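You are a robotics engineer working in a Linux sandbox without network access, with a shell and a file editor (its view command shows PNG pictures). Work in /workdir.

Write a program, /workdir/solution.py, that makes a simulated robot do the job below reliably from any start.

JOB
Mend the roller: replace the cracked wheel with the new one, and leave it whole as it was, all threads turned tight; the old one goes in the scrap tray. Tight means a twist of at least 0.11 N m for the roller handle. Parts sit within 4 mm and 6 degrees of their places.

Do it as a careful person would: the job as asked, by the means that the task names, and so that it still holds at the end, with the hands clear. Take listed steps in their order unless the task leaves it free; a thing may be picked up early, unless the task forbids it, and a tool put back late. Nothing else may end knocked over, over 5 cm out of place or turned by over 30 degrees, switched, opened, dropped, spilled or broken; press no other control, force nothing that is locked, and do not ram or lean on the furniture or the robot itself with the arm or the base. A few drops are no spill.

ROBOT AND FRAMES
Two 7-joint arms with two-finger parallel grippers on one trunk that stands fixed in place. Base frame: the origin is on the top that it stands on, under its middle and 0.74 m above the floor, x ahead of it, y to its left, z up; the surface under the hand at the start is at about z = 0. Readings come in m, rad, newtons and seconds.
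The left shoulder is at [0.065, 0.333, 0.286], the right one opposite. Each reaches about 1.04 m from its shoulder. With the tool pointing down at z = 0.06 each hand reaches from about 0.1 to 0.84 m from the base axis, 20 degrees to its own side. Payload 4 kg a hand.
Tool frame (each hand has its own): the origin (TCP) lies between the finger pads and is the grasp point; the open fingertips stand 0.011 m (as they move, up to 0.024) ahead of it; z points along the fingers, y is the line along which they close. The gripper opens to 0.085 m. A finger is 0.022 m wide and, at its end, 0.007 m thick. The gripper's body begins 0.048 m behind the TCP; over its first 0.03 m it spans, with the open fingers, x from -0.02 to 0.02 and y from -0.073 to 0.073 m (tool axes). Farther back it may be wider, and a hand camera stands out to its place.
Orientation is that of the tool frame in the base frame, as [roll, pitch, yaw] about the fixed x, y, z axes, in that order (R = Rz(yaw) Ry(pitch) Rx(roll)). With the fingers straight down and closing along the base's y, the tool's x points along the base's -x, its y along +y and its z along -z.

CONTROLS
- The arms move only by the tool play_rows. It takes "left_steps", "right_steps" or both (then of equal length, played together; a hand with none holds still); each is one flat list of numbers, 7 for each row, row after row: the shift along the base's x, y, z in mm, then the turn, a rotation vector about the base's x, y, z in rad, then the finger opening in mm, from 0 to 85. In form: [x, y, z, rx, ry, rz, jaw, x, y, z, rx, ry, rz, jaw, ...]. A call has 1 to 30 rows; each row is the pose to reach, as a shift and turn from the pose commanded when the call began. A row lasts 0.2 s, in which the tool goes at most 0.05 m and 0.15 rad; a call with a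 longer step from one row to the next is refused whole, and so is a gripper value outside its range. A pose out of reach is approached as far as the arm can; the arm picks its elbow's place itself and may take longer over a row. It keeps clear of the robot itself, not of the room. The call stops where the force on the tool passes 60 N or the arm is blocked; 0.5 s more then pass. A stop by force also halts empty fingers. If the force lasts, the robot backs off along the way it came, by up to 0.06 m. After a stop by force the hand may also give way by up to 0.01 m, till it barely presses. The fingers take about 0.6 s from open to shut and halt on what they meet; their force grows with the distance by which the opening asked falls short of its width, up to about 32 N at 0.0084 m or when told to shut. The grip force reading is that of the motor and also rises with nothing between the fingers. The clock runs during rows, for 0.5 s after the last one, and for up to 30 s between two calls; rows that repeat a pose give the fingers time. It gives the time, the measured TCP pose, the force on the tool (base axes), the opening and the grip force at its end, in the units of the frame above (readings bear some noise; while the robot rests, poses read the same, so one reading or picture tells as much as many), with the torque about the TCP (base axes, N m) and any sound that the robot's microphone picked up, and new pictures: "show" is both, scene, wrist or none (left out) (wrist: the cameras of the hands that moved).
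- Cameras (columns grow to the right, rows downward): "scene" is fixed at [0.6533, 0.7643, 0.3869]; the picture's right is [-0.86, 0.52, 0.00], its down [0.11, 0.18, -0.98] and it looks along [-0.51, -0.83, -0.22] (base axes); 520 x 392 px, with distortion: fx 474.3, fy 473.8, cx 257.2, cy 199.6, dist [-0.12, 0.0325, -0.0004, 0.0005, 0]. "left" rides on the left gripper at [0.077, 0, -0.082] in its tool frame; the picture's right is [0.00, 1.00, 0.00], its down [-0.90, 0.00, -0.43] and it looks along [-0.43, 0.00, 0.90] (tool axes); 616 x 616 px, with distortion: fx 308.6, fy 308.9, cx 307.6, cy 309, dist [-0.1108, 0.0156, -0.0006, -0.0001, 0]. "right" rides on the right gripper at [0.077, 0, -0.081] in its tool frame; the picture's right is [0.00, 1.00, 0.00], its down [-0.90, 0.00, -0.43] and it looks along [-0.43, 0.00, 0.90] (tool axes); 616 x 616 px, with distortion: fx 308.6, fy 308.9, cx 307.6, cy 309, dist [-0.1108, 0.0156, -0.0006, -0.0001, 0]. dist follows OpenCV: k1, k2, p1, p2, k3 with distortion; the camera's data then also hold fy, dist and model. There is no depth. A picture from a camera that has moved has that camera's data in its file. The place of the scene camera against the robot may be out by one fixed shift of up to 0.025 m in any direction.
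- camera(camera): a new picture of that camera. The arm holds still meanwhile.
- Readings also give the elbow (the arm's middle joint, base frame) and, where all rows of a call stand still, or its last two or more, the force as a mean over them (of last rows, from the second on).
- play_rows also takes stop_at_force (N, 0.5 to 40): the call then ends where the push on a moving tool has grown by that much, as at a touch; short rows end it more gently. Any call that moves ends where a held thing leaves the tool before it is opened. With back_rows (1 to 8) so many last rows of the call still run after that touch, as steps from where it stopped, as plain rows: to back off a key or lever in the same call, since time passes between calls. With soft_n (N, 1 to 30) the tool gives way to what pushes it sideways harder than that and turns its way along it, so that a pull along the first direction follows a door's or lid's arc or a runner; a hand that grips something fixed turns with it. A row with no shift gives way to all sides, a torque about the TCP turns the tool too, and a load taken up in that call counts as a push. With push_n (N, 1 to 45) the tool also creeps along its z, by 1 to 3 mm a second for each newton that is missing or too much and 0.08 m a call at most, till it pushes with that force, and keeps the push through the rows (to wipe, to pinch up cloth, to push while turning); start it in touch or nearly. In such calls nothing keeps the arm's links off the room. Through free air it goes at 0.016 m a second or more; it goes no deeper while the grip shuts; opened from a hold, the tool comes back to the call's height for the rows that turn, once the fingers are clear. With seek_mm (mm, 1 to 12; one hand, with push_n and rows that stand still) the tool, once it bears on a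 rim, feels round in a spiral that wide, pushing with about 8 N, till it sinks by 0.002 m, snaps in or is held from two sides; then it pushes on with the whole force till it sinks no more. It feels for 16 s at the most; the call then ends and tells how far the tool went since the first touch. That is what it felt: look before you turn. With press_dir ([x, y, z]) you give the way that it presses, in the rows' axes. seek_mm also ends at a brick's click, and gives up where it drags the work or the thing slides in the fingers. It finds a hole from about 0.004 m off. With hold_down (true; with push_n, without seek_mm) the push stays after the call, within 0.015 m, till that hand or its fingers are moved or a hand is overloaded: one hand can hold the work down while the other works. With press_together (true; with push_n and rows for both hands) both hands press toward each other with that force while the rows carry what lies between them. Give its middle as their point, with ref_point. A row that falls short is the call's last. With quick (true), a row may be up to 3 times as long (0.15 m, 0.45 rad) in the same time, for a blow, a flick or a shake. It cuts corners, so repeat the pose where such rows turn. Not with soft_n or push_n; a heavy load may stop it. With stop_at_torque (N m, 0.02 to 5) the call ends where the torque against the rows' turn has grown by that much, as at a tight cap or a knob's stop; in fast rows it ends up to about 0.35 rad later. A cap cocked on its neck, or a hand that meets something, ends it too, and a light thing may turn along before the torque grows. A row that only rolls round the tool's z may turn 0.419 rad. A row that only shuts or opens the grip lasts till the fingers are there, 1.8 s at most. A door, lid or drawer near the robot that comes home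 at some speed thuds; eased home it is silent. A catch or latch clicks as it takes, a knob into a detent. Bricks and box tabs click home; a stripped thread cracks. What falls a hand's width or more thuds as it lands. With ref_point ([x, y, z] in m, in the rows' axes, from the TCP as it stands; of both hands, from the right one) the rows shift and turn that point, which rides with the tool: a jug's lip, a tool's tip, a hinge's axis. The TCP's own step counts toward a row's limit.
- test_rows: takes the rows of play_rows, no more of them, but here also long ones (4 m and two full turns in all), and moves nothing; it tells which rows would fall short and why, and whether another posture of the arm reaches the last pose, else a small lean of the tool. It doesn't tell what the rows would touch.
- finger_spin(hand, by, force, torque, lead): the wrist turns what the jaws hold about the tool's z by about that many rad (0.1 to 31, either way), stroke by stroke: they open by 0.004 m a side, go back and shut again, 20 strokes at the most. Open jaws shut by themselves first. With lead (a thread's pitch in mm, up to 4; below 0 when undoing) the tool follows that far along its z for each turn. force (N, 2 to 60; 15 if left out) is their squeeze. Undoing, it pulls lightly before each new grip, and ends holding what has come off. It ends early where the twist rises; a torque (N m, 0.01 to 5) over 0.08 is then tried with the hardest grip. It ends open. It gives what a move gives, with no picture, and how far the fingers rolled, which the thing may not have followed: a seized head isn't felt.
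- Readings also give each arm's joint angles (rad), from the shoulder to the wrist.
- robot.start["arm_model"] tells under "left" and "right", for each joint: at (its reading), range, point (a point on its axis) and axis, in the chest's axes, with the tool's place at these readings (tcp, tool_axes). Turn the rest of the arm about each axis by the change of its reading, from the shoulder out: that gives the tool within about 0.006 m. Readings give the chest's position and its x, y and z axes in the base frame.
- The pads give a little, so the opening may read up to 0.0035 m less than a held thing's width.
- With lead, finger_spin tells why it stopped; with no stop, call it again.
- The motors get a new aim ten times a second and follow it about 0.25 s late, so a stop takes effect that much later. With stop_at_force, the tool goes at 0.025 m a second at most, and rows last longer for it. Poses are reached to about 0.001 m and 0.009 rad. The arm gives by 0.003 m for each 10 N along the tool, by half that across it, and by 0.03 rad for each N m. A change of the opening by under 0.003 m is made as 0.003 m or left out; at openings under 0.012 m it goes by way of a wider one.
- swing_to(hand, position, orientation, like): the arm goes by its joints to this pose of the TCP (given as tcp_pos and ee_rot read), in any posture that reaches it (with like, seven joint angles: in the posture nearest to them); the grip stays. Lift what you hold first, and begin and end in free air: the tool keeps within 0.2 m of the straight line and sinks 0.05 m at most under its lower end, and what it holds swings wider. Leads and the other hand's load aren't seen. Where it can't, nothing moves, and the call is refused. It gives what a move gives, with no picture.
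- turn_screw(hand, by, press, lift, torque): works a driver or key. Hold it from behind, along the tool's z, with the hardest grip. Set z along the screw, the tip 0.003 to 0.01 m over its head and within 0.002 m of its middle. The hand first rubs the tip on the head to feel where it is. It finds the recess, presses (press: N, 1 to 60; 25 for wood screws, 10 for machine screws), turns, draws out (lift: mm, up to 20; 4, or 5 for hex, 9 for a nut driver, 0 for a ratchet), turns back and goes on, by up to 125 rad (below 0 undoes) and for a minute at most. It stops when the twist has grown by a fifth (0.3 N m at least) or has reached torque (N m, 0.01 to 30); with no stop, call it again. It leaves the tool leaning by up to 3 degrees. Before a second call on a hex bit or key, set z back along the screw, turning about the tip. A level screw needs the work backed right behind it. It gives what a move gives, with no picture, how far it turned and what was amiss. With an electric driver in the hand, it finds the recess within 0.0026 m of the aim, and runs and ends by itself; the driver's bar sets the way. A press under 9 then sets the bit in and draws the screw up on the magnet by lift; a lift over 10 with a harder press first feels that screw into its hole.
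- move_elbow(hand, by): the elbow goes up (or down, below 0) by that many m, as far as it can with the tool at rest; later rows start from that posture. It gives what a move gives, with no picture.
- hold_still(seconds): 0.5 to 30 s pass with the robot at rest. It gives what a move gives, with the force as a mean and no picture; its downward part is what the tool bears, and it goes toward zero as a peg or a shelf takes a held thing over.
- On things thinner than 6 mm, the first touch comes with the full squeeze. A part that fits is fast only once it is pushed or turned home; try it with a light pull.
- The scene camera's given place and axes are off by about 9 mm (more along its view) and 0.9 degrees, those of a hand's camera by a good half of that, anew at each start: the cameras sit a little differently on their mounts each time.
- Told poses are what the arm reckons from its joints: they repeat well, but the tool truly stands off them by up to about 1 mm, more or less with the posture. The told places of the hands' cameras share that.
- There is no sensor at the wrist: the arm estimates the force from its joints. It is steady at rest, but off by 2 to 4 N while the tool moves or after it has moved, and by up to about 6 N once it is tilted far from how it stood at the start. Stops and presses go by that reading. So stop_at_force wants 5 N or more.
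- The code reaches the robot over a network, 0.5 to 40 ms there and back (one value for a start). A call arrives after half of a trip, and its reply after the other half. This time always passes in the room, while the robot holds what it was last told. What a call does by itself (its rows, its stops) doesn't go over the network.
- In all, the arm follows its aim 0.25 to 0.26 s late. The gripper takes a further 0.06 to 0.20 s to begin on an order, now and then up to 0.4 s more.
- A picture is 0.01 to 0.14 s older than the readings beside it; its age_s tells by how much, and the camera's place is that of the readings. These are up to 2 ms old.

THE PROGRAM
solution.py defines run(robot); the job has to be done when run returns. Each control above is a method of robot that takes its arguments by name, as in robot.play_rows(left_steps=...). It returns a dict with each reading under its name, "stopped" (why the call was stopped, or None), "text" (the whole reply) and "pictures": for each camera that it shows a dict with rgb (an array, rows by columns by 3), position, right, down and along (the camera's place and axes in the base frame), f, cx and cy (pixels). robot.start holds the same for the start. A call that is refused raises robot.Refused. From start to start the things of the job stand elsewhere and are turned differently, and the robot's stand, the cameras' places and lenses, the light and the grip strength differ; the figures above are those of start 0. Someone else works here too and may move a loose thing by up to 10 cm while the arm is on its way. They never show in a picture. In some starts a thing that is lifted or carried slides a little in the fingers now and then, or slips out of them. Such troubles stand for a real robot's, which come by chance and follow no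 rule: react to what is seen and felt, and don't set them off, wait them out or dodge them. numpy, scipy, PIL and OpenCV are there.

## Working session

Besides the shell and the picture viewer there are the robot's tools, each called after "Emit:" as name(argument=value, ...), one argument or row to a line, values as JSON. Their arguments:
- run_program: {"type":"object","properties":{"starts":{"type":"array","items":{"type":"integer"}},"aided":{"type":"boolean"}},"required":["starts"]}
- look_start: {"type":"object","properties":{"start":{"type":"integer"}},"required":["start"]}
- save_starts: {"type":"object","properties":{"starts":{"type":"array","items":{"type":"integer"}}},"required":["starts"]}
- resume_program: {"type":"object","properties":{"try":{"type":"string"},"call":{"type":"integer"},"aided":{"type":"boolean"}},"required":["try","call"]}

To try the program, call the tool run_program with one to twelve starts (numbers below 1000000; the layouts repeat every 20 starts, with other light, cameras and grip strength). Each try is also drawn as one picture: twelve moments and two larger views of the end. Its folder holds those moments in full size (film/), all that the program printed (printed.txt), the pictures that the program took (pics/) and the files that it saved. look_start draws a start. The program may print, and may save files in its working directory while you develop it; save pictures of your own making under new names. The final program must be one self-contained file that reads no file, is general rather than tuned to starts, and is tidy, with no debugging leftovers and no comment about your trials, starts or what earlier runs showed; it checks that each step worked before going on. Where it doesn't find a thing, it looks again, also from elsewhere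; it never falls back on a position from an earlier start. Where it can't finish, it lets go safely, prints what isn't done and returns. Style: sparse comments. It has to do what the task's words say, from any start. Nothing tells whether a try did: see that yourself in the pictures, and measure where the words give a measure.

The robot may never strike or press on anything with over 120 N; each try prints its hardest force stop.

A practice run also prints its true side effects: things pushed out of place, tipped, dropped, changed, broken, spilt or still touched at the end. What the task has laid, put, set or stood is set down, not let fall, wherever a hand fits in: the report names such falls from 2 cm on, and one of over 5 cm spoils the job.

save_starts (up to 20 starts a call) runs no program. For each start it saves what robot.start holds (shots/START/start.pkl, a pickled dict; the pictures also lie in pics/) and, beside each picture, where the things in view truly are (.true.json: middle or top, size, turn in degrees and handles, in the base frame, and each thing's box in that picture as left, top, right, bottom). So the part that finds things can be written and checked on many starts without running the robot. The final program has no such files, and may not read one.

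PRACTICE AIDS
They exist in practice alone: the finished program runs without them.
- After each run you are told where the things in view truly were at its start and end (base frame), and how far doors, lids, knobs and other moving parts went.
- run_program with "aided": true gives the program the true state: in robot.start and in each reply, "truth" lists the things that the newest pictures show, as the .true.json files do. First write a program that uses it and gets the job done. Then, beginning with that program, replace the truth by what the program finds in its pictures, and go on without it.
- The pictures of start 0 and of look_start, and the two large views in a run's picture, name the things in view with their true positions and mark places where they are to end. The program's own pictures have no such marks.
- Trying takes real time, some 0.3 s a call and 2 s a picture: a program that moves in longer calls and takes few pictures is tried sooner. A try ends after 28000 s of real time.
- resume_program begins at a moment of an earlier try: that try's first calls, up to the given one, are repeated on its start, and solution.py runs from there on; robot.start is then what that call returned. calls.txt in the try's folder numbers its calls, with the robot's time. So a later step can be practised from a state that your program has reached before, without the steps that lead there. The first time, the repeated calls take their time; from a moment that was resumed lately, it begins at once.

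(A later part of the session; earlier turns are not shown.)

View /workdir/tmp/m.png

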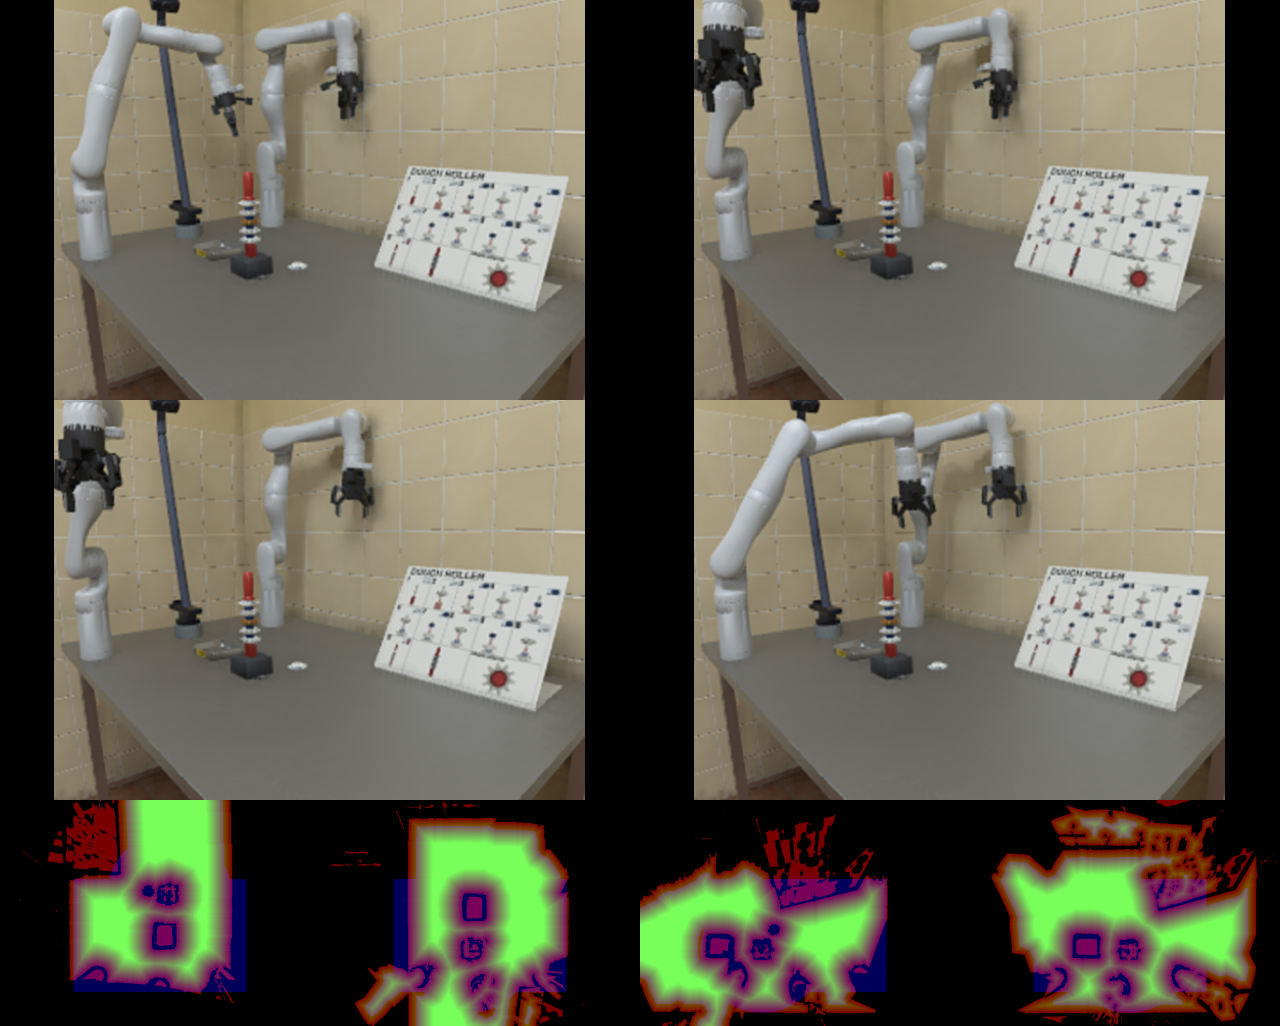

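```bash
cd /workdir; wc -l dev/*.py; cat dev/a_vision.py
```

```text
   335 dev/a_vision.py
   332 dev/b_motion.py
   701 dev/c_job.py
    19 dev/e1.py
    30 dev/e2.py
    44 dev/e3.py
    39 dev/e4.py
    34 dev/e5.py
     7 dev/ed.py
    39 dev/lib0.py
    49 dev/lib1.py
    11 dev/mont.py
    20 dev/ov.py
    46 dev/shape.py
    51 dev/shape2.py
    10 dev/t1.py
    28 dev/t2.py
    23 dev/t3.py
     4 dev/t4.py
     9 dev/t5.py
     8 dev/t_run.py
    46 dev/t_util.py
    41 dev/vis0.py
    88 dev/z_log.py
  2014 total
"""Mends the dough roller: handle off, parts off down to the cracked wheel, new wheel on, all back, handle tight."""
import itertools

import cv2
import numpy as np
from scipy.ndimage import map_coordinates, maximum_filter
from scipy.spatial.transform import Rotation as Rot

rad = np.radians
norm = np.linalg.norm
UP = np.array([0.0, 0.0, 1.0])
SPIKE_STEP = rad(36)
MOUNT_SPREAD = np.array([0.004, 0.004, 0.005, 0.01, 0.01, 0.01])
CELL = 0.002
GRID = np.stack(np.meshgrid(np.arange(-0.2, 1.0, CELL), np.arange(-0.85, 0.85, CELL), indexing='ij'), -1)


def wrap(angle, period=2 * np.pi):
    return (angle + period / 2) % period - period / 2


def about(x=0.0, y=0.0, z=0.0):
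    return Rot.from_euler('xyz', [x, y, z]).as_matrix()


def heading(vector):
    return np.arctan2(vector[1], vector[0])


def at(place, z):
    return np.array([place[0], place[1], z])


def apart(a, b):
    return np.hypot(a[0] - b[0], a[1] - b[1])


def lathe(profile, sides=48):
    """Corners, in m, of a round solid given as (radius, height) pairs in mm."""
    a = np.arange(sides) * 2 * np.pi / sides
    return np.concatenate([np.c_[r * np.cos(a), r * np.sin(a), np.full(sides, z)] for r, z in profile]) / 1000


def disc(radius):
    return lathe([(radius - 0.85, -6), (radius, -5.15), (radius, 5.15), (radius - 0.85, 6)])


class Shape:
    """A kind of part: convex solids about its middle, the colour mix that outlines it, and how it is gripped."""

    def __init__(self, solids, tint, width, jaw, depth):
        self.solids, self.tint, self.width, self.jaw, self.depth = solids, tint, width, jaw, depth
        self.corners = np.concatenate(solids)
        self.half = self.corners[:, 2].max()
        self.radius = self.corners[:, 0].max()


SPIKE = lathe([(3.95, 18), (1.6, 27.45), (0.9, 28.05)], 16)[:, [2, 0, 1]]
WHEEL = Shape([disc(19.1)] + [SPIKE @ about(z=k * SPIKE_STEP).T for k in range(10)], None, 0.0543, 0.070, 0.011)
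SPACER = Shape([disc(11.7)], (-1.7, 0, 1), 0.0228, 0.040, 0.019)
HANDLE = Shape([lathe([(14.5, -35), (14.95, -32), (11.3, -26.9)]),
                lathe([(11.3, -26.9), (12.55, -10), (13.2, 10.3), (12.3, 28.5), (7.75, 35)])], (1, -1, 0), 0.0264, 0.046, 0.021)
SEATS = [0.0902 + 0.01185 * k for k in range(9)]
HANDLE_SEAT = 0.229
STUD_TOP, PITCH = 0.207, 0.00125
TRAY_SIZE = np.array([0.130, 0.110])
TRAY_RIM, TRAY_FLOOR = 0.025, 0.004


def finger_length(opening):
    return np.interp(opening, [0.025, 0.055, 0.070, 0.085], [0.0248, 0.0205, 0.0165, 0.011])


class Camera:
    """A camera's colour balance, and how it truly sits on its mount: a shift and a turn in its own axes."""

    def __init__(self, picture):
        colours = picture['rgb'][::4, ::4].reshape(-1, 3) + 1.0
        tones = colours / colours.mean(1, keepdims=True)
        greyish = (colours.max(1) < 245) & (colours.min(1) > 60) & (np.ptp(tones, axis=1) < 0.3)
        self.balance = np.float32(1 / np.median(tones[greyish], 0) if greyish.any() else np.ones(3))
        self.mount = np.zeros(6)
        self.calibrated = False


class View:
    def __init__(self, picture, camera):
        self.lens, self.camera = picture, camera
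        self.place = np.array(picture['position'], float)
        self.axes = Rot.from_matrix(np.column_stack([picture[k] for k in ('right', 'down', 'along')])).as_matrix()
        self.rgb = cv2.GaussianBlur(picture['rgb'] * camera.balance, (0, 0), 0.7)
        self.usable = np.pad(np.ones(np.subtract(self.rgb.shape[:2], 6), np.uint8), 3)

    def pixels(self, points, mount=None):
        mount = self.camera.mount if mount is None else mount
        q = (points - self.place - self.axes @ mount[:3]) @ (self.axes @ Rot.from_rotvec(mount[3:]).as_matrix())
        x, y = (np.clip(q[..., k] / np.maximum(q[..., 2], 1e-3), -2.5, 2.5) for k in (0, 1))
        k1, k2, p1, p2, k3 = self.lens['dist']
        r = np.minimum(x * x + y * y, 3.0)
        gain = 1 + r * (k1 + r * (k2 + r * k3))
        u = self.lens['f'] * (x * gain + 2 * p1 * x * y + p2 * (r + 2 * x * x)) + self.lens['cx']
        v = self.lens['fy'] * (y * gain + 2 * p2 * x * y + p1 * (r + 2 * y * y)) + self.lens['cy']
        return np.where(q[..., 2:] > 1e-3, np.stack([u, v], -1), -1e4)

    def hide(self, points):
        cv2.fillConvexPoly(self.usable, cv2.convexHull(np.round(self.pixels(points)).astype(np.int32)), 0)

    def hide_fingers(self, tcp, axes, opening):
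        gap, tip = opening / 2 - 0.0012, finger_length(opening) + 0.0015
        pad = [(0.0125, gap, tip), (0.0125, gap + 0.011, tip), (0.0125, gap, tip - 0.04), (0.0125, gap + 0.018, tip - 0.04)]
        link = [(0.019, gap + 0.003, tip - 0.034), (0.019, gap + 0.024, tip - 0.036), (0.02, 0.008, -0.06), (0.02, 0.07, -0.06)]
        palm = [(0.02, 0.0, -0.052), (0.02, 0.05, -0.052), (0.035, 0.0, -0.07), (0.035, 0.07, -0.07)]
        for side in (1, -1):
            for corners in (pad, link, palm):
                self.hide(tcp + np.concatenate([np.multiply(corners, (x, side, 1)) for x in (1, -1)]) @ axes.T)

    def shows(self, uv):
        return map_coordinates(self.usable, [uv[..., 1], uv[..., 0]], order=0) > 0

    def flat(self, image, z, grid=GRID):
        """The image as laid out on the level plane at z, and where that plane is in sight."""
        uv = self.pixels(np.dstack([grid, np.full(grid.shape[:2], z)])).astype(np.float32)
        near = norm(grid - self.place[:2], axis=2) < 1.5 * (self.place[2] - z)
        return (cv2.remap(image, uv, None, cv2.INTER_LINEAR, borderMode=cv2.BORDER_REPLICATE),
                near & (cv2.remap(self.usable, uv, None, cv2.INTER_NEAREST) > 0))

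    def contrast(self, a, b):
        return (self.rgb[..., a] - self.rgb[..., b]) / (self.rgb[..., a] + self.rgb[..., b] + 10)

    def red(self):
        return (self.contrast(0, 1) - 1.5 * abs(self.contrast(1, 2)) > 0.15).astype(np.float32)

    def blue(self):
        return ((self.contrast(2, 0) > 0.18) & (self.rgb[..., 0] < 90)).astype(np.float32)

    def bare(self):
        """Pixels of plain grey table top."""
        shade = cv2.GaussianBlur(np.log(self.rgb + 25), (0, 0), 1.3)
        slope = np.hypot(cv2.Sobel(shade, -1, 1, 0), cv2.Sobel(shade, -1, 0, 1)).max(2) / 8
        warm = cv2.blur(self.contrast(0, 2), (5, 5))
        return ((slope < 0.03) & (warm < 0.11)).astype(np.float32)


def outline(shape, view, centre, turn):
    """Points of the shape, in its own axes, that lie on its outline in the view, with outward normals in the picture."""
    hulls = []
    for solid in shape.solids:
        uv = view.pixels(centre + solid @ turn.T)
        order = cv2.convexHull(uv.astype(np.float32), returnPoints=False).ravel()
        side = np.roll(uv[order], -1, 0) - uv[order]
        length = norm(side, axis=1) + 1e-9
        hulls.append((solid[order], uv[order], side, length, side[:, ::-1] * (1, -1) / length[:, None]))
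    points, normals = [], []
    for k, (corner, start, side, length, normal) in enumerate(hulls):
        run = np.r_[0, np.cumsum(length)]
        along = np.arange(1.0, run[-1], 2.5)
        i = np.searchsorted(run, along) - 1
        share = ((along - run[i]) / length[i])[:, None]
        uv = start[i] + side[i] * share
        keep = np.ones(len(i), bool)
        for _, other, _, _, facing in hulls[:k] + hulls[k + 1:]:
            keep &= (uv @ facing.T - (other * facing).sum(1)).max(1) > 0.5
        points.append((corner[i] * (1 - share) + np.roll(corner, -1, 0)[i] * share)[keep])
        normals.append(normal[i][keep])
    return np.concatenate(points), np.concatenate(normals)


def step_out(shape, view, uv, direction):
    """How much the colour changes over one pixel in the given direction, as it would on leaving the shape."""
    ahead, behind = (cv2.remap(view.rgb, (uv + s * direction).astype(np.float32), None, cv2.INTER_LINEAR,
                               borderMode=cv2.BORDER_REPLICATE) for s in (0.5, -0.5))
    return norm(behind - ahead, axis=2) / np.sqrt(3) if shape.tint is None else (behind - ahead) @ np.float32(shape.tint)


def best_shift(shape, view, centre, turn, slack):
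    points, normals = outline(shape, view, centre, turn)
    if len(points) < 8:
        return 0.0, np.zeros(2)
    every = max(1, len(points) // 90)
    uv, normals = view.pixels(centre + points[::every] @ turn.T), normals[::every, None]
    span = min(45.0, slack * view.lens['f'] / norm(centre - view.place))
    steps = np.linspace(-span, span, 2 * int(span / 1.5 + 1) + 1)
    shifts = np.stack(np.meshgrid(steps, steps), -1).reshape(-1, 2)
    uv = uv[:, None] + shifts
    across = step_out(shape, view, uv, normals) - abs(step_out(shape, view, uv, normals[..., ::-1] * (1, -1)))
    score = (np.clip(across / 6, -0.3, 1) * view.shows(uv)).mean(0)
    return score.max(), shifts[score.argmax()]


def find_edges(shape, view, centre, turn, shift, reach):
    points, normals = outline(shape, view, centre, turn)
    uv = view.pixels(centre + points @ turn.T) + shift
    seen = view.shows(uv)
    if seen.sum() < 8:
        return None
    points, normals, uv = points[seen], normals[seen], uv[seen]
    offsets = np.arange(-reach - 0.5, reach + 0.6, 0.5)
    step = step_out(shape, view, uv[:, None] + normals[:, None] * offsets[:, None], normals[:, None])
    i = step[:, 1:-1].argmax(1) + 1
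    a, b, c = (step[np.arange(len(i)), i + k] for k in (-1, 0, 1))
    offset = offsets[i] + 0.5 * np.clip(0.5 * (a - c) / np.minimum(a - 2 * b + c, -1e-6), -1, 1)
    return view, points, normals, uv + normals * offset[:, None], (b > 3) & (b >= a) & (b >= c), seen.mean()


class Fit:
    """The pose in which a shape's outline lies on the edges of the views.

    It starts from the best of the given turns, within slack of the centre. spread is the doubt about shift and turn,
    in the shape's own axes. quality is the share of the outline that was found.
    """

    def __init__(self, shape, views, centre, turns, spread, slack, calibrate=False):
        self.shape, self.centre, self.quality = shape, np.array(centre, float), 0.0
        trials = [[best_shift(shape, view, self.centre, turn, slack) for view in views] for turn in turns]
        best = int(np.argmax([sum(score for score, _ in trial) for trial in trials]))
        self.turn, self.mount = turns[best], views[0].camera.mount
        shifts = [shift for _, shift in trials[best]]
        start, weight = (self.centre, self.turn), np.r_[spread, MOUNT_SPREAD if calibrate else []] ** -2.0
        x = np.r_[np.zeros(6), self.mount if calibrate else []]

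        def unpack(x):
            return (start[0] + start[1] @ x[:3], start[1] @ Rot.from_rotvec(x[3:6]).as_matrix(),
                    x[6:] if calibrate else None)

        def misses(x):
            centre, turn, mount = unpack(x)
            return np.concatenate([((view.pixels(centre + points @ turn.T, mount) - found) * normals).sum(1)
                                   for view, points, normals, found, _, _ in edges])

        for reach, scales in ((3.5, (20, 6, 2, 1)), (3, (1, 0.7)), (2.5, (0.7, 0.5)), (2.5, (0.5, 0.5))):
            edges = [find_edges(shape, view, self.centre, self.turn, shift, reach) for view, shift in zip(views, shifts)]
            edges = [e for e in edges if e]
            if not edges:
                return
            clear = np.concatenate([e[4] for e in edges])
            for scale in scales:
                miss = misses(x)
                slopes = np.column_stack([(misses(x + 1e-6 * unit) - miss) / 1e-6 for unit in np.eye(len(x))])
                weighted = slopes.T * (clear / (1 + (miss / scale) ** 2))
                x = x - np.linalg.solve(weighted @ slopes + np.diag(weight), weighted @ miss + weight * x)
            self.centre, self.turn, mount = unpack(x)
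            self.mount = mount if calibrate else self.mount
            shifts = [view.pixels(self.centre, self.mount) - view.pixels(self.centre) for view in views]
        found = np.split(clear & (abs(misses(x)) < 1.0), np.cumsum([len(e[1]) for e in edges])[:-1])
        shares = [hit.mean() * min(1.0, e[5] / 0.45) for hit, e in zip(found, edges)]
        self.quality = float(np.sum(shares) / len(views))

    @property
    def yaw(self):
        return heading(self.turn[:, 0])

    @property
    def tilt(self):
        return np.arccos(min(1.0, abs(self.turn[2, 2])))


def peaks(score, least, spacing=0.03):
    tops = np.argwhere((score >= least) & (score == maximum_filter(score, int(2 * spacing / CELL) + 1)))
    kept = []
    for i, j in sorted(tops.tolist(), key=lambda ij: -score[ij[0], ij[1]]):
        if all(apart(GRID[i, j], GRID[other]) > spacing for other in kept):
            kept.append((i, j))
    return [GRID[ij] for ij in kept]


def ring(inner, outer, waves=0):
    span = int(outer / CELL) + 1
    x, y = np.mgrid[-span:span + 1, -span:span + 1] * CELL
    inside = (np.hypot(x, y) >= inner) & (np.hypot(x, y) <= outer)
    return inside * np.exp(1j * waves * np.arctan2(y, x)) / inside.sum()


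def mean_over(image, kernel):
    return cv2.filter2D(image.astype(np.float32), -1, kernel.real.astype(np.float32))


def swing_over(image, kernel):
    return np.sqrt(np.maximum(mean_over(image ** 2, kernel) - mean_over(image, kernel) ** 2, 0))


def likeness(shape, view, floor=0.0):
    """For each place on the floor, how much the view looks like the shape there; over 1 is worth a closer look."""
    if shape is WHEEL:
        grey, seen = view.flat(view.rgb.mean(2), floor + 0.009)
        fine = grey - cv2.GaussianBlur(grey, (0, 0), 2)
        band, star, hub = ring(0.0205, 0.027), ring(0.0205, 0.027, 10), ring(0.009, 0.015)
        spikes = np.hypot(mean_over(fine, star), mean_over(fine, star * 1j)) / (swing_over(fine, band) + 1.5)
        bore = mean_over(grey, hub - np.pad(ring(0, 0.003), 6)) / (swing_over(grey, hub) + 2)
        return cv2.dilate(spikes, np.ones((3, 3))) * np.clip(bore / 3, 0, 1) * (mean_over(seen, band) > 0.7) / 0.29
    colour, seen = view.flat(view.red() if shape is HANDLE else view.blue(), floor + (0.009 if shape is SPACER else 0.02))
    return 4.5 * (mean_over(colour * seen, ring(0, 0.025 if shape is HANDLE else 0.014)) - mean_over(colour, ring(0.05, 0.06)))


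def roller_sightings(views):
    """Places where the views agree on a red handle over a red foot, likeliest first."""
    grid, score = GRID[::2, ::2], 0
    for view in views:
        red = cv2.GaussianBlur(view.red(), (0, 0), 3) if view.lens['f'] < view.rgb.shape[1] * 0.7 else \
            0.5 * cv2.GaussianBlur(cv2.dilate(view.red(), np.ones((15, 25))), (0, 0), 4)
        for z, weight in ((0.205, 1), (0.22, 1), (0.235, 1), (0.25, 1), (0.17, -0.5), (0.29, -0.5)):
            uv = view.pixels(np.dstack([grid, np.full(grid.shape[:2], z)]))
            score = score + weight * map_coordinates(red, [uv[..., 1], uv[..., 0]], order=1)
    score = cv2.resize(cv2.GaussianBlur(score, (0, 0), 1), GRID.shape[1::-1])
    return peaks(score, 1.5, 0.06)


def tray_likeness(slopes, yaw):
    axes = about(z=yaw)[:2, :2]
    local, sides = np.moveaxis(np.mgrid[-45:46, -45:46] * CELL, 0, -1) @ axes, []
    for k in (0, 1):
        edge = 0
        for gx, gy, seen in slopes:
            across, along = (abs(gx * float(axes[0, i]) + gy * float(axes[1, i])) for i in (k, 1 - k))
            edge = edge + cv2.dilate(np.clip((across - 2 * along) / 0.06, 0, 1), np.ones((2, 2))) * seen
        edge = edge / np.maximum(sum(seen for _, _, seen in slopes), 1)
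        for sign in (1, -1):
            rim, beyond = ((abs(sign * local[..., k] - TRAY_SIZE[k] / 2 - out) < 0.002)
                           & (abs(local[..., 1 - k]) < TRAY_SIZE[1 - k] / 2 - 0.012) for out in (-0.002, 0.018))
            sides.append(mean_over(edge, rim / rim.sum() - 0.5 * beyond / beyond.sum()))
    return (np.mean(sides, 0) + np.min(sides, 0)) / 2


def find_tray(views, near, within):
    """Middle and yaw of the tray, by its four straight rims; None if the views do not show it."""
    low, high = (np.clip(((near[:2] + s * (within + 0.1) - GRID[0, 0]) / CELL).astype(int), 0, None) for s in (-1, 1))
    grid, slopes = GRID[low[0]:high[0], low[1]:high[1]], []
    for view in views:
        shade, seen = view.flat(np.log(view.rgb.mean(2) + 25), TRAY_RIM - 0.002, grid)
        slopes.append((cv2.Sobel(shade, -1, 0, 1) / 8, cv2.Sobel(shade, -1, 1, 0) / 8, seen))
    best, found = 0.45, None
    for yaw in rad(np.arange(0, 180, 6)):
        score = tray_likeness(slopes, yaw) * (norm(grid - near[:2], axis=2) < within)
        if score.max() > best:
            best, found = score.max(), (grid[np.unravel_index(score.argmax(), score.shape)], yaw)
    return found
```

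```bash
cd /workdir; cat dev/b_motion.py
```

```text
class Failed(Exception):
    """A step cannot be finished."""


class Astray(Exception):
    """A part is not where it was taken to be."""


# A hand pose is [x, y, z, roll, tilt, azimuth]: azimuth is the side that the camera is on, tilt raises that side.
def axes_of(poses):
    poses = np.asarray(poses)
    return Rot.from_euler('xyz', poses[..., 3:] * (1, -1, 1) + (np.pi, 0, 0)).as_matrix()


def pose_of(place, axes):
    roll, pitch, yaw = Rot.from_matrix(axes).as_euler('xyz')
    return np.r_[place, wrap(roll - np.pi), -pitch, yaw]


def raised(pose, z):
    return np.r_[pose[:2], z, pose[3:]]


def moved(pose, shift):
    return np.r_[pose[:3] + shift, pose[3:]]


def level(angle):
    return np.array([np.cos(angle), np.sin(angle), 0.0])


def circle(count):
    return np.arange(count) * 2 * np.pi / count


def column(place, radius, top, bottom=-1.0):
    return [place[0], place[1], radius, bottom, top]


def gaps(balls, columns):
    """Distance from each ball (x, y, z, radius) to the nearest upright column."""
    balls, columns = balls[..., None, :], np.asarray(columns)
    beside = np.hypot(balls[..., 0] - columns[:, 0], balls[..., 1] - columns[:, 1]) - columns[:, 2]
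    over = np.maximum(balls[..., 2] - columns[:, 4], columns[:, 3] - balls[..., 2])
    outside = np.hypot(np.maximum(beside, 0), np.maximum(over, 0)) + np.minimum(np.maximum(beside, over), 0)
    return (outside - balls[..., 3]).min(-1)


def between(start, way, step, turn):
    poses = []
    for end in way:
        count = int(max(1, np.ceil(norm((end - start)[:3]) / step), np.ceil(norm((end - start)[3:]) / turn)))
        poses += [start + (end - start) * k / count for k in range(1, count + 1)]
        start = end
    return np.array(poses)


class Arm:
    UPPER, FORE, HAND = 0.421, 0.314, 0.3095
    LENS, LENS_PITCH = np.array([0.077, 0.0, -0.082]), rad(25.5)

    def __init__(self, robot, side, room):
        self.robot, self.side, self.room = robot, side, room
        model = robot.start['arm_model'][side]
        self.shoulder = np.add(robot.start['chest position'], model['point'][1])
        self.sense = -np.sign(np.dot(model['axis'][6], model['tool_axes'][2]))
        self.swivel = np.sign(model['axis'][0][2])
        self.camera = Camera(robot.start['pictures'][side])
        self.jaw, self.load = 0.085, None
        self.read(robot.start)

    def bearing(self, pose):
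        return heading(pose[:3] - self.HAND * axes_of(pose)[:, 2] - self.shoulder)

    def unwound(self, pose, roll=0.0):
        middle = self.bearing(pose) + roll
        return np.r_[pose[:5], middle + wrap(pose[5] - middle)]

    def read(self, reply):
        self.axes = about(*reply[self.side + '_ee_rot'])
        self.angles = reply[self.side + '_joint angles']
        self.pose = self.unwound(pose_of(reply[self.side + '_tcp_pos'], self.axes), self.sense * self.angles[6])
        self.opening, self.elbow = reply[self.side + '_opening'], np.array(reply[self.side + '_elbow'])
        return reply.get('stopped') or ''

    def view(self, picture):
        view = View(picture, self.camera)
        view.hide_fingers(self.pose[:3], self.axes, self.opening)
        return view

    def look(self):
        self.rows([self.pose])
        return self.view(self.robot.camera(camera=self.side)['pictures'][self.side])

    def joints(self, poses, most_roll=2.85):
        """Wrist and raised elbow for each pose, and how near it comes to the arm's limits (inf: beyond them)."""
        along = axes_of(poses)[:, :, 2]
        wrist = poses[:, :3] - self.HAND * along
        out = wrist - self.shoulder
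        span, bearing = norm(out, axis=1), np.arctan2(out[:, 1], out[:, 0])
        rise = np.arcsin(out[:, 2] / span) + np.arccos(
            np.clip((self.UPPER ** 2 + span ** 2 - self.FORE ** 2) / (2 * self.UPPER * span), -1, 1))
        elbow = self.shoulder + self.UPPER * np.c_[np.cos(rise) * np.cos(bearing), np.cos(rise) * np.sin(bearing), np.sin(rise)]
        bend = np.arccos(np.clip(((wrist - elbow) * along).sum(1) / norm(wrist - elbow, axis=1), -1, 1))
        roll = abs(poses[:, 5] - bearing)
        strain = 20 * np.maximum(abs(span - 0.49) - 0.21, 0) + 3 * np.maximum(bend - 1.8, 0) + 0.3 * (roll / 2) ** 4
        beyond = (span < 0.245) | (span > 0.727) | (bend > 2.02) | (roll > most_roll) | (abs(bearing) > 2.2)
        return wrist, elbow, np.where(beyond, np.inf, strain)

    def balls(self, poses, opening=None):
        """The hand, the forearm and the load as balls (x, y, z, radius); the first five are camera and gripper body."""
        opening = opening or (self.load.shape.width if self.load else max(self.jaw, self.opening))
        gap, tip = opening / 2, finger_length(opening)
        local = [(0.08, 0, -0.095, 0.03), (0.05, 0, -0.12, 0.025), (0, 0, -0.085, 0.04)]
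        local += [(0, side * (0.6 * gap + 0.028), -0.05, 0.02) for side in (1, -1)]
        local += [(0, side * (gap + 0.01), tip - 0.035, 0.015) for side in (1, -1)]
        local += [(x, side * (gap + 0.004), tip - 0.005, 0.005) for side in (1, -1) for x in (0.006, -0.006)]
        local += [(0, 0, -back, 0.047) for back in np.arange(0.13, 0.32, 0.045)]
        if self.load:
            shape = self.load.shape
            rim = lathe([(1000 * shape.radius, 1000 * z) for z in (-shape.half, shape.half)], 8)
            local += [(*point, 0.001) for point in self.load.offset + rim @ self.load.attitude.T]
        local = np.array(local)
        wrist, elbow, _ = self.joints(poses)
        centres = np.concatenate([poses[:, None, :3] + local[:, :3] @ axes_of(poses).transpose(0, 2, 1),
                                  np.linspace(wrist, elbow, 6, axis=1)[:, 1:]], 1)
        return np.dstack([centres, np.tile(np.r_[local[:, 3], [0.05] * 5], (len(poses), 1))])

    def steps(self, poses):
        turns = Rot.from_matrix(axes_of(poses) @ self.axes.T).as_rotvec()
        for before, turn in zip(turns, turns[1:]):
            if norm(turn - before) > np.pi:
                turn *= 1 - 2 * np.pi / norm(turn)
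        rows = np.c_[(np.array(poses)[:, :3] - self.pose[:3]) * 1000, turns, np.full(len(poses), self.jaw * 1000)]
        return {self.side + '_steps': rows.ravel().tolist()}

    def allowed(self, way):
        poses = between(self.pose, way, 0.4, 0.7)
        try:
            return 'every row is in reach' in self.robot.test_rows(**self.steps(poses))['text']
        except self.robot.Refused:
            return False

    def drawn_in(self, pose):
        """The pose, brought toward the shoulder by as much as it lies beyond the arm's stretch."""
        out = self.joints(pose[None])[0][0] - self.shoulder
        excess = norm(out[:2]) - np.sqrt(max(0.72 ** 2 - out[2] ** 2, 0.01))
        return moved(pose, -max(excess, 0) * level(heading(out)))

    def route(self, goal, columns):
        """A clear way to the goal, as low as may be: up, across and down."""
        floor = 0.25 if apart(self.pose, goal) > 0.13 else 0
        heights = max(self.pose[2], goal[2], floor) + np.array([0, 0.03, 0.06, 0.1, 0.16, 0.22])
        needed = min(0.02, gaps(self.balls(np.array([self.pose, goal])), columns).min()) - 0.003
        for swerve in (0, 0.1, -0.1):
            for z in [*heights, max(min(self.pose[2], goal[2]), floor)]:
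                middle = (self.pose + goal) / 2
                way = [self.drawn_in(raised(p, z)) for p in (self.pose, moved(middle, swerve * level(self.bearing(middle))), goal)]
                poses = between(self.pose, way + [goal], 0.015, 0.12)
                free = np.isfinite(self.joints(poses, 3.6)[2]) | (norm(poses - self.pose, axis=1) < 0.05)
                if free.all() and gaps(self.balls(poses), columns).min() > needed:
                    return way + [goal]
        return None

    def ranked(self, options, ignore=None, opening=None, alone=False):
        """Options are (cost, poses, ...). Those that the hand has reach and room for, best first."""
        if not options:
            return []
        ways = np.array([option[1] for option in options])
        count, length = ways.shape[:2]
        middle = np.array([self.bearing(way[0]) for way in ways])
        ways[:, :, 5] += (middle + wrap(ways[:, 0, 5] - middle) - ways[:, 0, 5])[:, None]
        poses = ways.reshape(-1, 6)
        balls = self.balls(poses, opening)
        gap = gaps(balls, self.room.columns(None if alone else self, ignore)).min(1)
        gap = np.minimum(gap, 3 * (balls[:, :5, 2] - balls[:, :5, 3]).min(1))
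        cost = self.joints(poses)[2] + np.where(gap < 0.001, np.inf, 40 * np.maximum(0.025 - gap, 0))
        cost = (cost + self.room.risk(balls)).reshape(count, length).max(1) + 0.08 * abs(ways[:, 0, 5] - self.pose[5])
        cost += [option[0] for option in options]
        return [(cost[i], ways[i], *options[i][2:]) for i in np.argsort(cost) if np.isfinite(cost[i])]

    def reach(self, options, ignore=None, opening=None):
        """Goes to the first pose of the best option that works, and gives that option; None if none does."""
        tested = 0
        for option in self.ranked(options, ignore, opening)[:40]:
            way = self.route(option[1][0], self.room.columns(self))
            if way is None:
                continue
            if self.allowed(way + list(option[1][1:])) and self.go(*way):
                return option
            tested += 1
            if tested == 12:
                break
        return None

    def rows(self, poses, **stops):
        stopped = self.read(self.robot.play_rows(**self.steps(poses), **stops))
        if self.load and 'left the tool' in stopped:
            self.read(self.robot.hold_still(seconds=1.0))
        if self.load and self.opening < 0.012:
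            part, self.load = self.load, None
            part.centre = self.pose[:3].copy()
            raise Astray(f'the {part.name} slipped from the fingers')
        return stopped

    def go(self, *way, step=0.035, turn=0.13, **stops):
        """Moves through the poses; tells whether it arrived."""
        poses = between(self.pose, way, step, turn)
        for i in range(0, len(poses), 22):
            if self.rows(poses[i:i + 22], **stops) or norm((self.pose - poses[i:i + 22][-1])[:3]) > 0.006:
                return False
        return abs(wrap(self.pose[3:] - poses[-1][3:])).max() < 0.06

    def feel(self, goal, step, force=6):
        """Moves to the goal or until it meets something: a stop counts only if it comes again at the same place."""
        for _ in range(6):
            before = self.pose
            if self.go(goal, step=step, stop_at_force=force):
                return True
            if norm((self.pose - before)[:3]) < 0.0012:
                break
        return False

    def settle(self, pose):
        for _ in range(3):
            if norm((self.pose - pose)[:3]) > 0.0004 or norm((self.pose - pose)[3:]) > 0.008:
                self.go(pose, step=0.02)
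        return norm((self.pose - pose)[:3]) < 0.002

    def lift(self, z):
        if self.pose[2] < z:
            self.go(raised(self.pose, z), step=0.015)

    def set_jaw(self, opening):
        self.jaw = opening
        for _ in range(3):
            before = self.opening
            self.rows([self.pose] * 2)
            if abs(self.opening - opening) < 0.003 or (opening == 0 and abs(self.opening - before) < 0.001):
                break

    def straighten(self):
        """Brings an elbow that has wandered sideways back over the line from shoulder to wrist."""
        high = raised(self.pose, max(self.pose[2], 0.34))
        if norm(self.elbow - self.joints(self.pose[None])[1][0]) < 0.1 and abs(self.angles[0]) < 2.0:
            return
        if not (self.allowed([high]) and self.go(high)):
            self.read(self.robot.move_elbow(hand=self.side, by=0.3))
            return
        bearing = self.bearing(self.pose)
        like = [self.swivel * bearing, self.angles[1], 0, self.angles[3], 0, self.angles[5], self.sense * (self.pose[5] - bearing)]
        try:
            self.read(self.robot.swing_to(hand=self.side, position=self.pose[:3].tolist(), like=[float(a) for a in like],
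                                          orientation=Rot.from_matrix(self.axes).as_euler('xyz').tolist()))
        except self.robot.Refused:
            pass


class Part:
    def __init__(self, name, shape, seat, cracked=False):
        self.name, self.shape, self.seat, self.cracked = name, shape, seat, cracked
        self.centre, self.turn, self.on_axle = None, np.eye(3), False
        self.offset, self.attitude = None, None

    @property
    def lying(self):
        return abs(self.turn[2, 2]) < 0.7

    def take(self, fit, on_axle):
        self.centre, self.turn, self.on_axle = fit.centre, fit.turn, on_axle

    def corners(self, margin=1.0):
        return self.centre + margin * self.shape.corners @ self.turn.T


class Room:
    """What is known to stand where, and how much of the table has been seen to be bare."""

    def __init__(self):
        self.arms, self.parts, self.axle, self.tray = [], [], None, None
        self.bare = np.zeros(GRID.shape[:2], bool)
        self.space = np.zeros(GRID.shape[:2], np.float32)
        self.open = np.zeros(GRID.shape[:2], bool)

    def learn(self, view):
        bare, seen = view.flat(view.bare(), 0.0)
        self.bare |= cv2.erode(np.uint8((bare > 0.9) & seen), np.ones((5, 5))) > 0
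        _, labels = cv2.connectedComponents(np.uint8(self.bare), connectivity=4)
        around = norm(GRID - self.axle[:2], axis=2)
        sizes = np.bincount(labels[around < 0.2])
        table = np.isin(labels, np.flatnonzero(sizes > 1000)) & self.bare
        self.space = cv2.distanceTransform(np.uint8(table), cv2.DIST_L2, 3) * CELL
        home = (abs(GRID[..., 0] - 0.28) < 0.3) & (abs(GRID[..., 1]) < 0.46)
        self.open = home | (around < 0.33) | (cv2.dilate(np.uint8(self.space > 0.05), np.ones((11, 11))) > 0)

    @staticmethod
    def value(chart, places):
        cells = (np.asarray(places)[..., :2] - GRID[0, 0]) / CELL
        return map_coordinates(chart.astype(np.float32), [np.atleast_1d(cells[..., k]) for k in (0, 1)], order=0)

    def risk(self, balls):
        """Cost of having the hand low over what was not seen to be bare, or anywhere that a wall might be."""
        hand = balls[:, :5]
        low = np.maximum(hand[..., 3] - self.value(self.space, hand), 0) * (hand[..., 2] - hand[..., 3] < 0.27)
        return 8 * low.sum(1) + 3 * (self.value(self.open, balls[:, [0, 2, 15]]) == 0).any(1)

    def trunk(self):
        columns = [column((0, 0), 0.05, 0.045)] + [column(arm.shoulder, 0.055, 0.35) for arm in self.arms]
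        columns += [column((x, 0), 0.032, 0.1) for x in (0.045, 0.0, -0.045, -0.09)]
        return columns + [column((-0.26 * (z - 0.1), 0), 0.03, z + 0.03, z - 0.03) for z in np.arange(0.13, 0.7, 0.06)]

    def columns(self, mover=None, ignore=None):
        columns = self.trunk() + [column(self.axle, 0.058, 0.046)]
        if ignore is None or not ignore.on_axle:
            columns += [column(self.axle, 0.029, 0.192), column(self.axle, 0.006, STUD_TOP)]
        for part in self.parts:
            if part.centre is not None and part is not ignore and not any(arm.load is part for arm in self.arms) \
                    and not (part.on_axle and ignore and ignore.on_axle):
                radius = max(part.shape.radius, part.shape.half) if part.lying else part.shape.radius
                columns.append(column(part.centre, radius, part.corners()[:, 2].max()))
        if self.tray:
            edge = np.array([(s, t)[::k] for s in (-1, 1) for t in np.linspace(-1, 1, 9) for k in (1, -1)]) * (TRAY_SIZE / 2 - 0.003)
            columns += [column(place, 0.005, TRAY_RIM) for place in self.tray[0] + edge @ about(z=self.tray[1])[:2, :2].T]
        for arm in self.arms:
            if mover and arm is not mover:
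                columns += [column(ball, ball[3] + 0.01, ball[2] + ball[3], ball[2] - ball[3]) for ball in arm.balls(arm.pose[None])[0]]
        return columns

    def in_tray(self, place, margin):
        return bool(self.tray) and (abs((place[:2] - self.tray[0]) @ about(z=self.tray[1])[:2, :2]) < TRAY_SIZE / 2 - margin).all()
```

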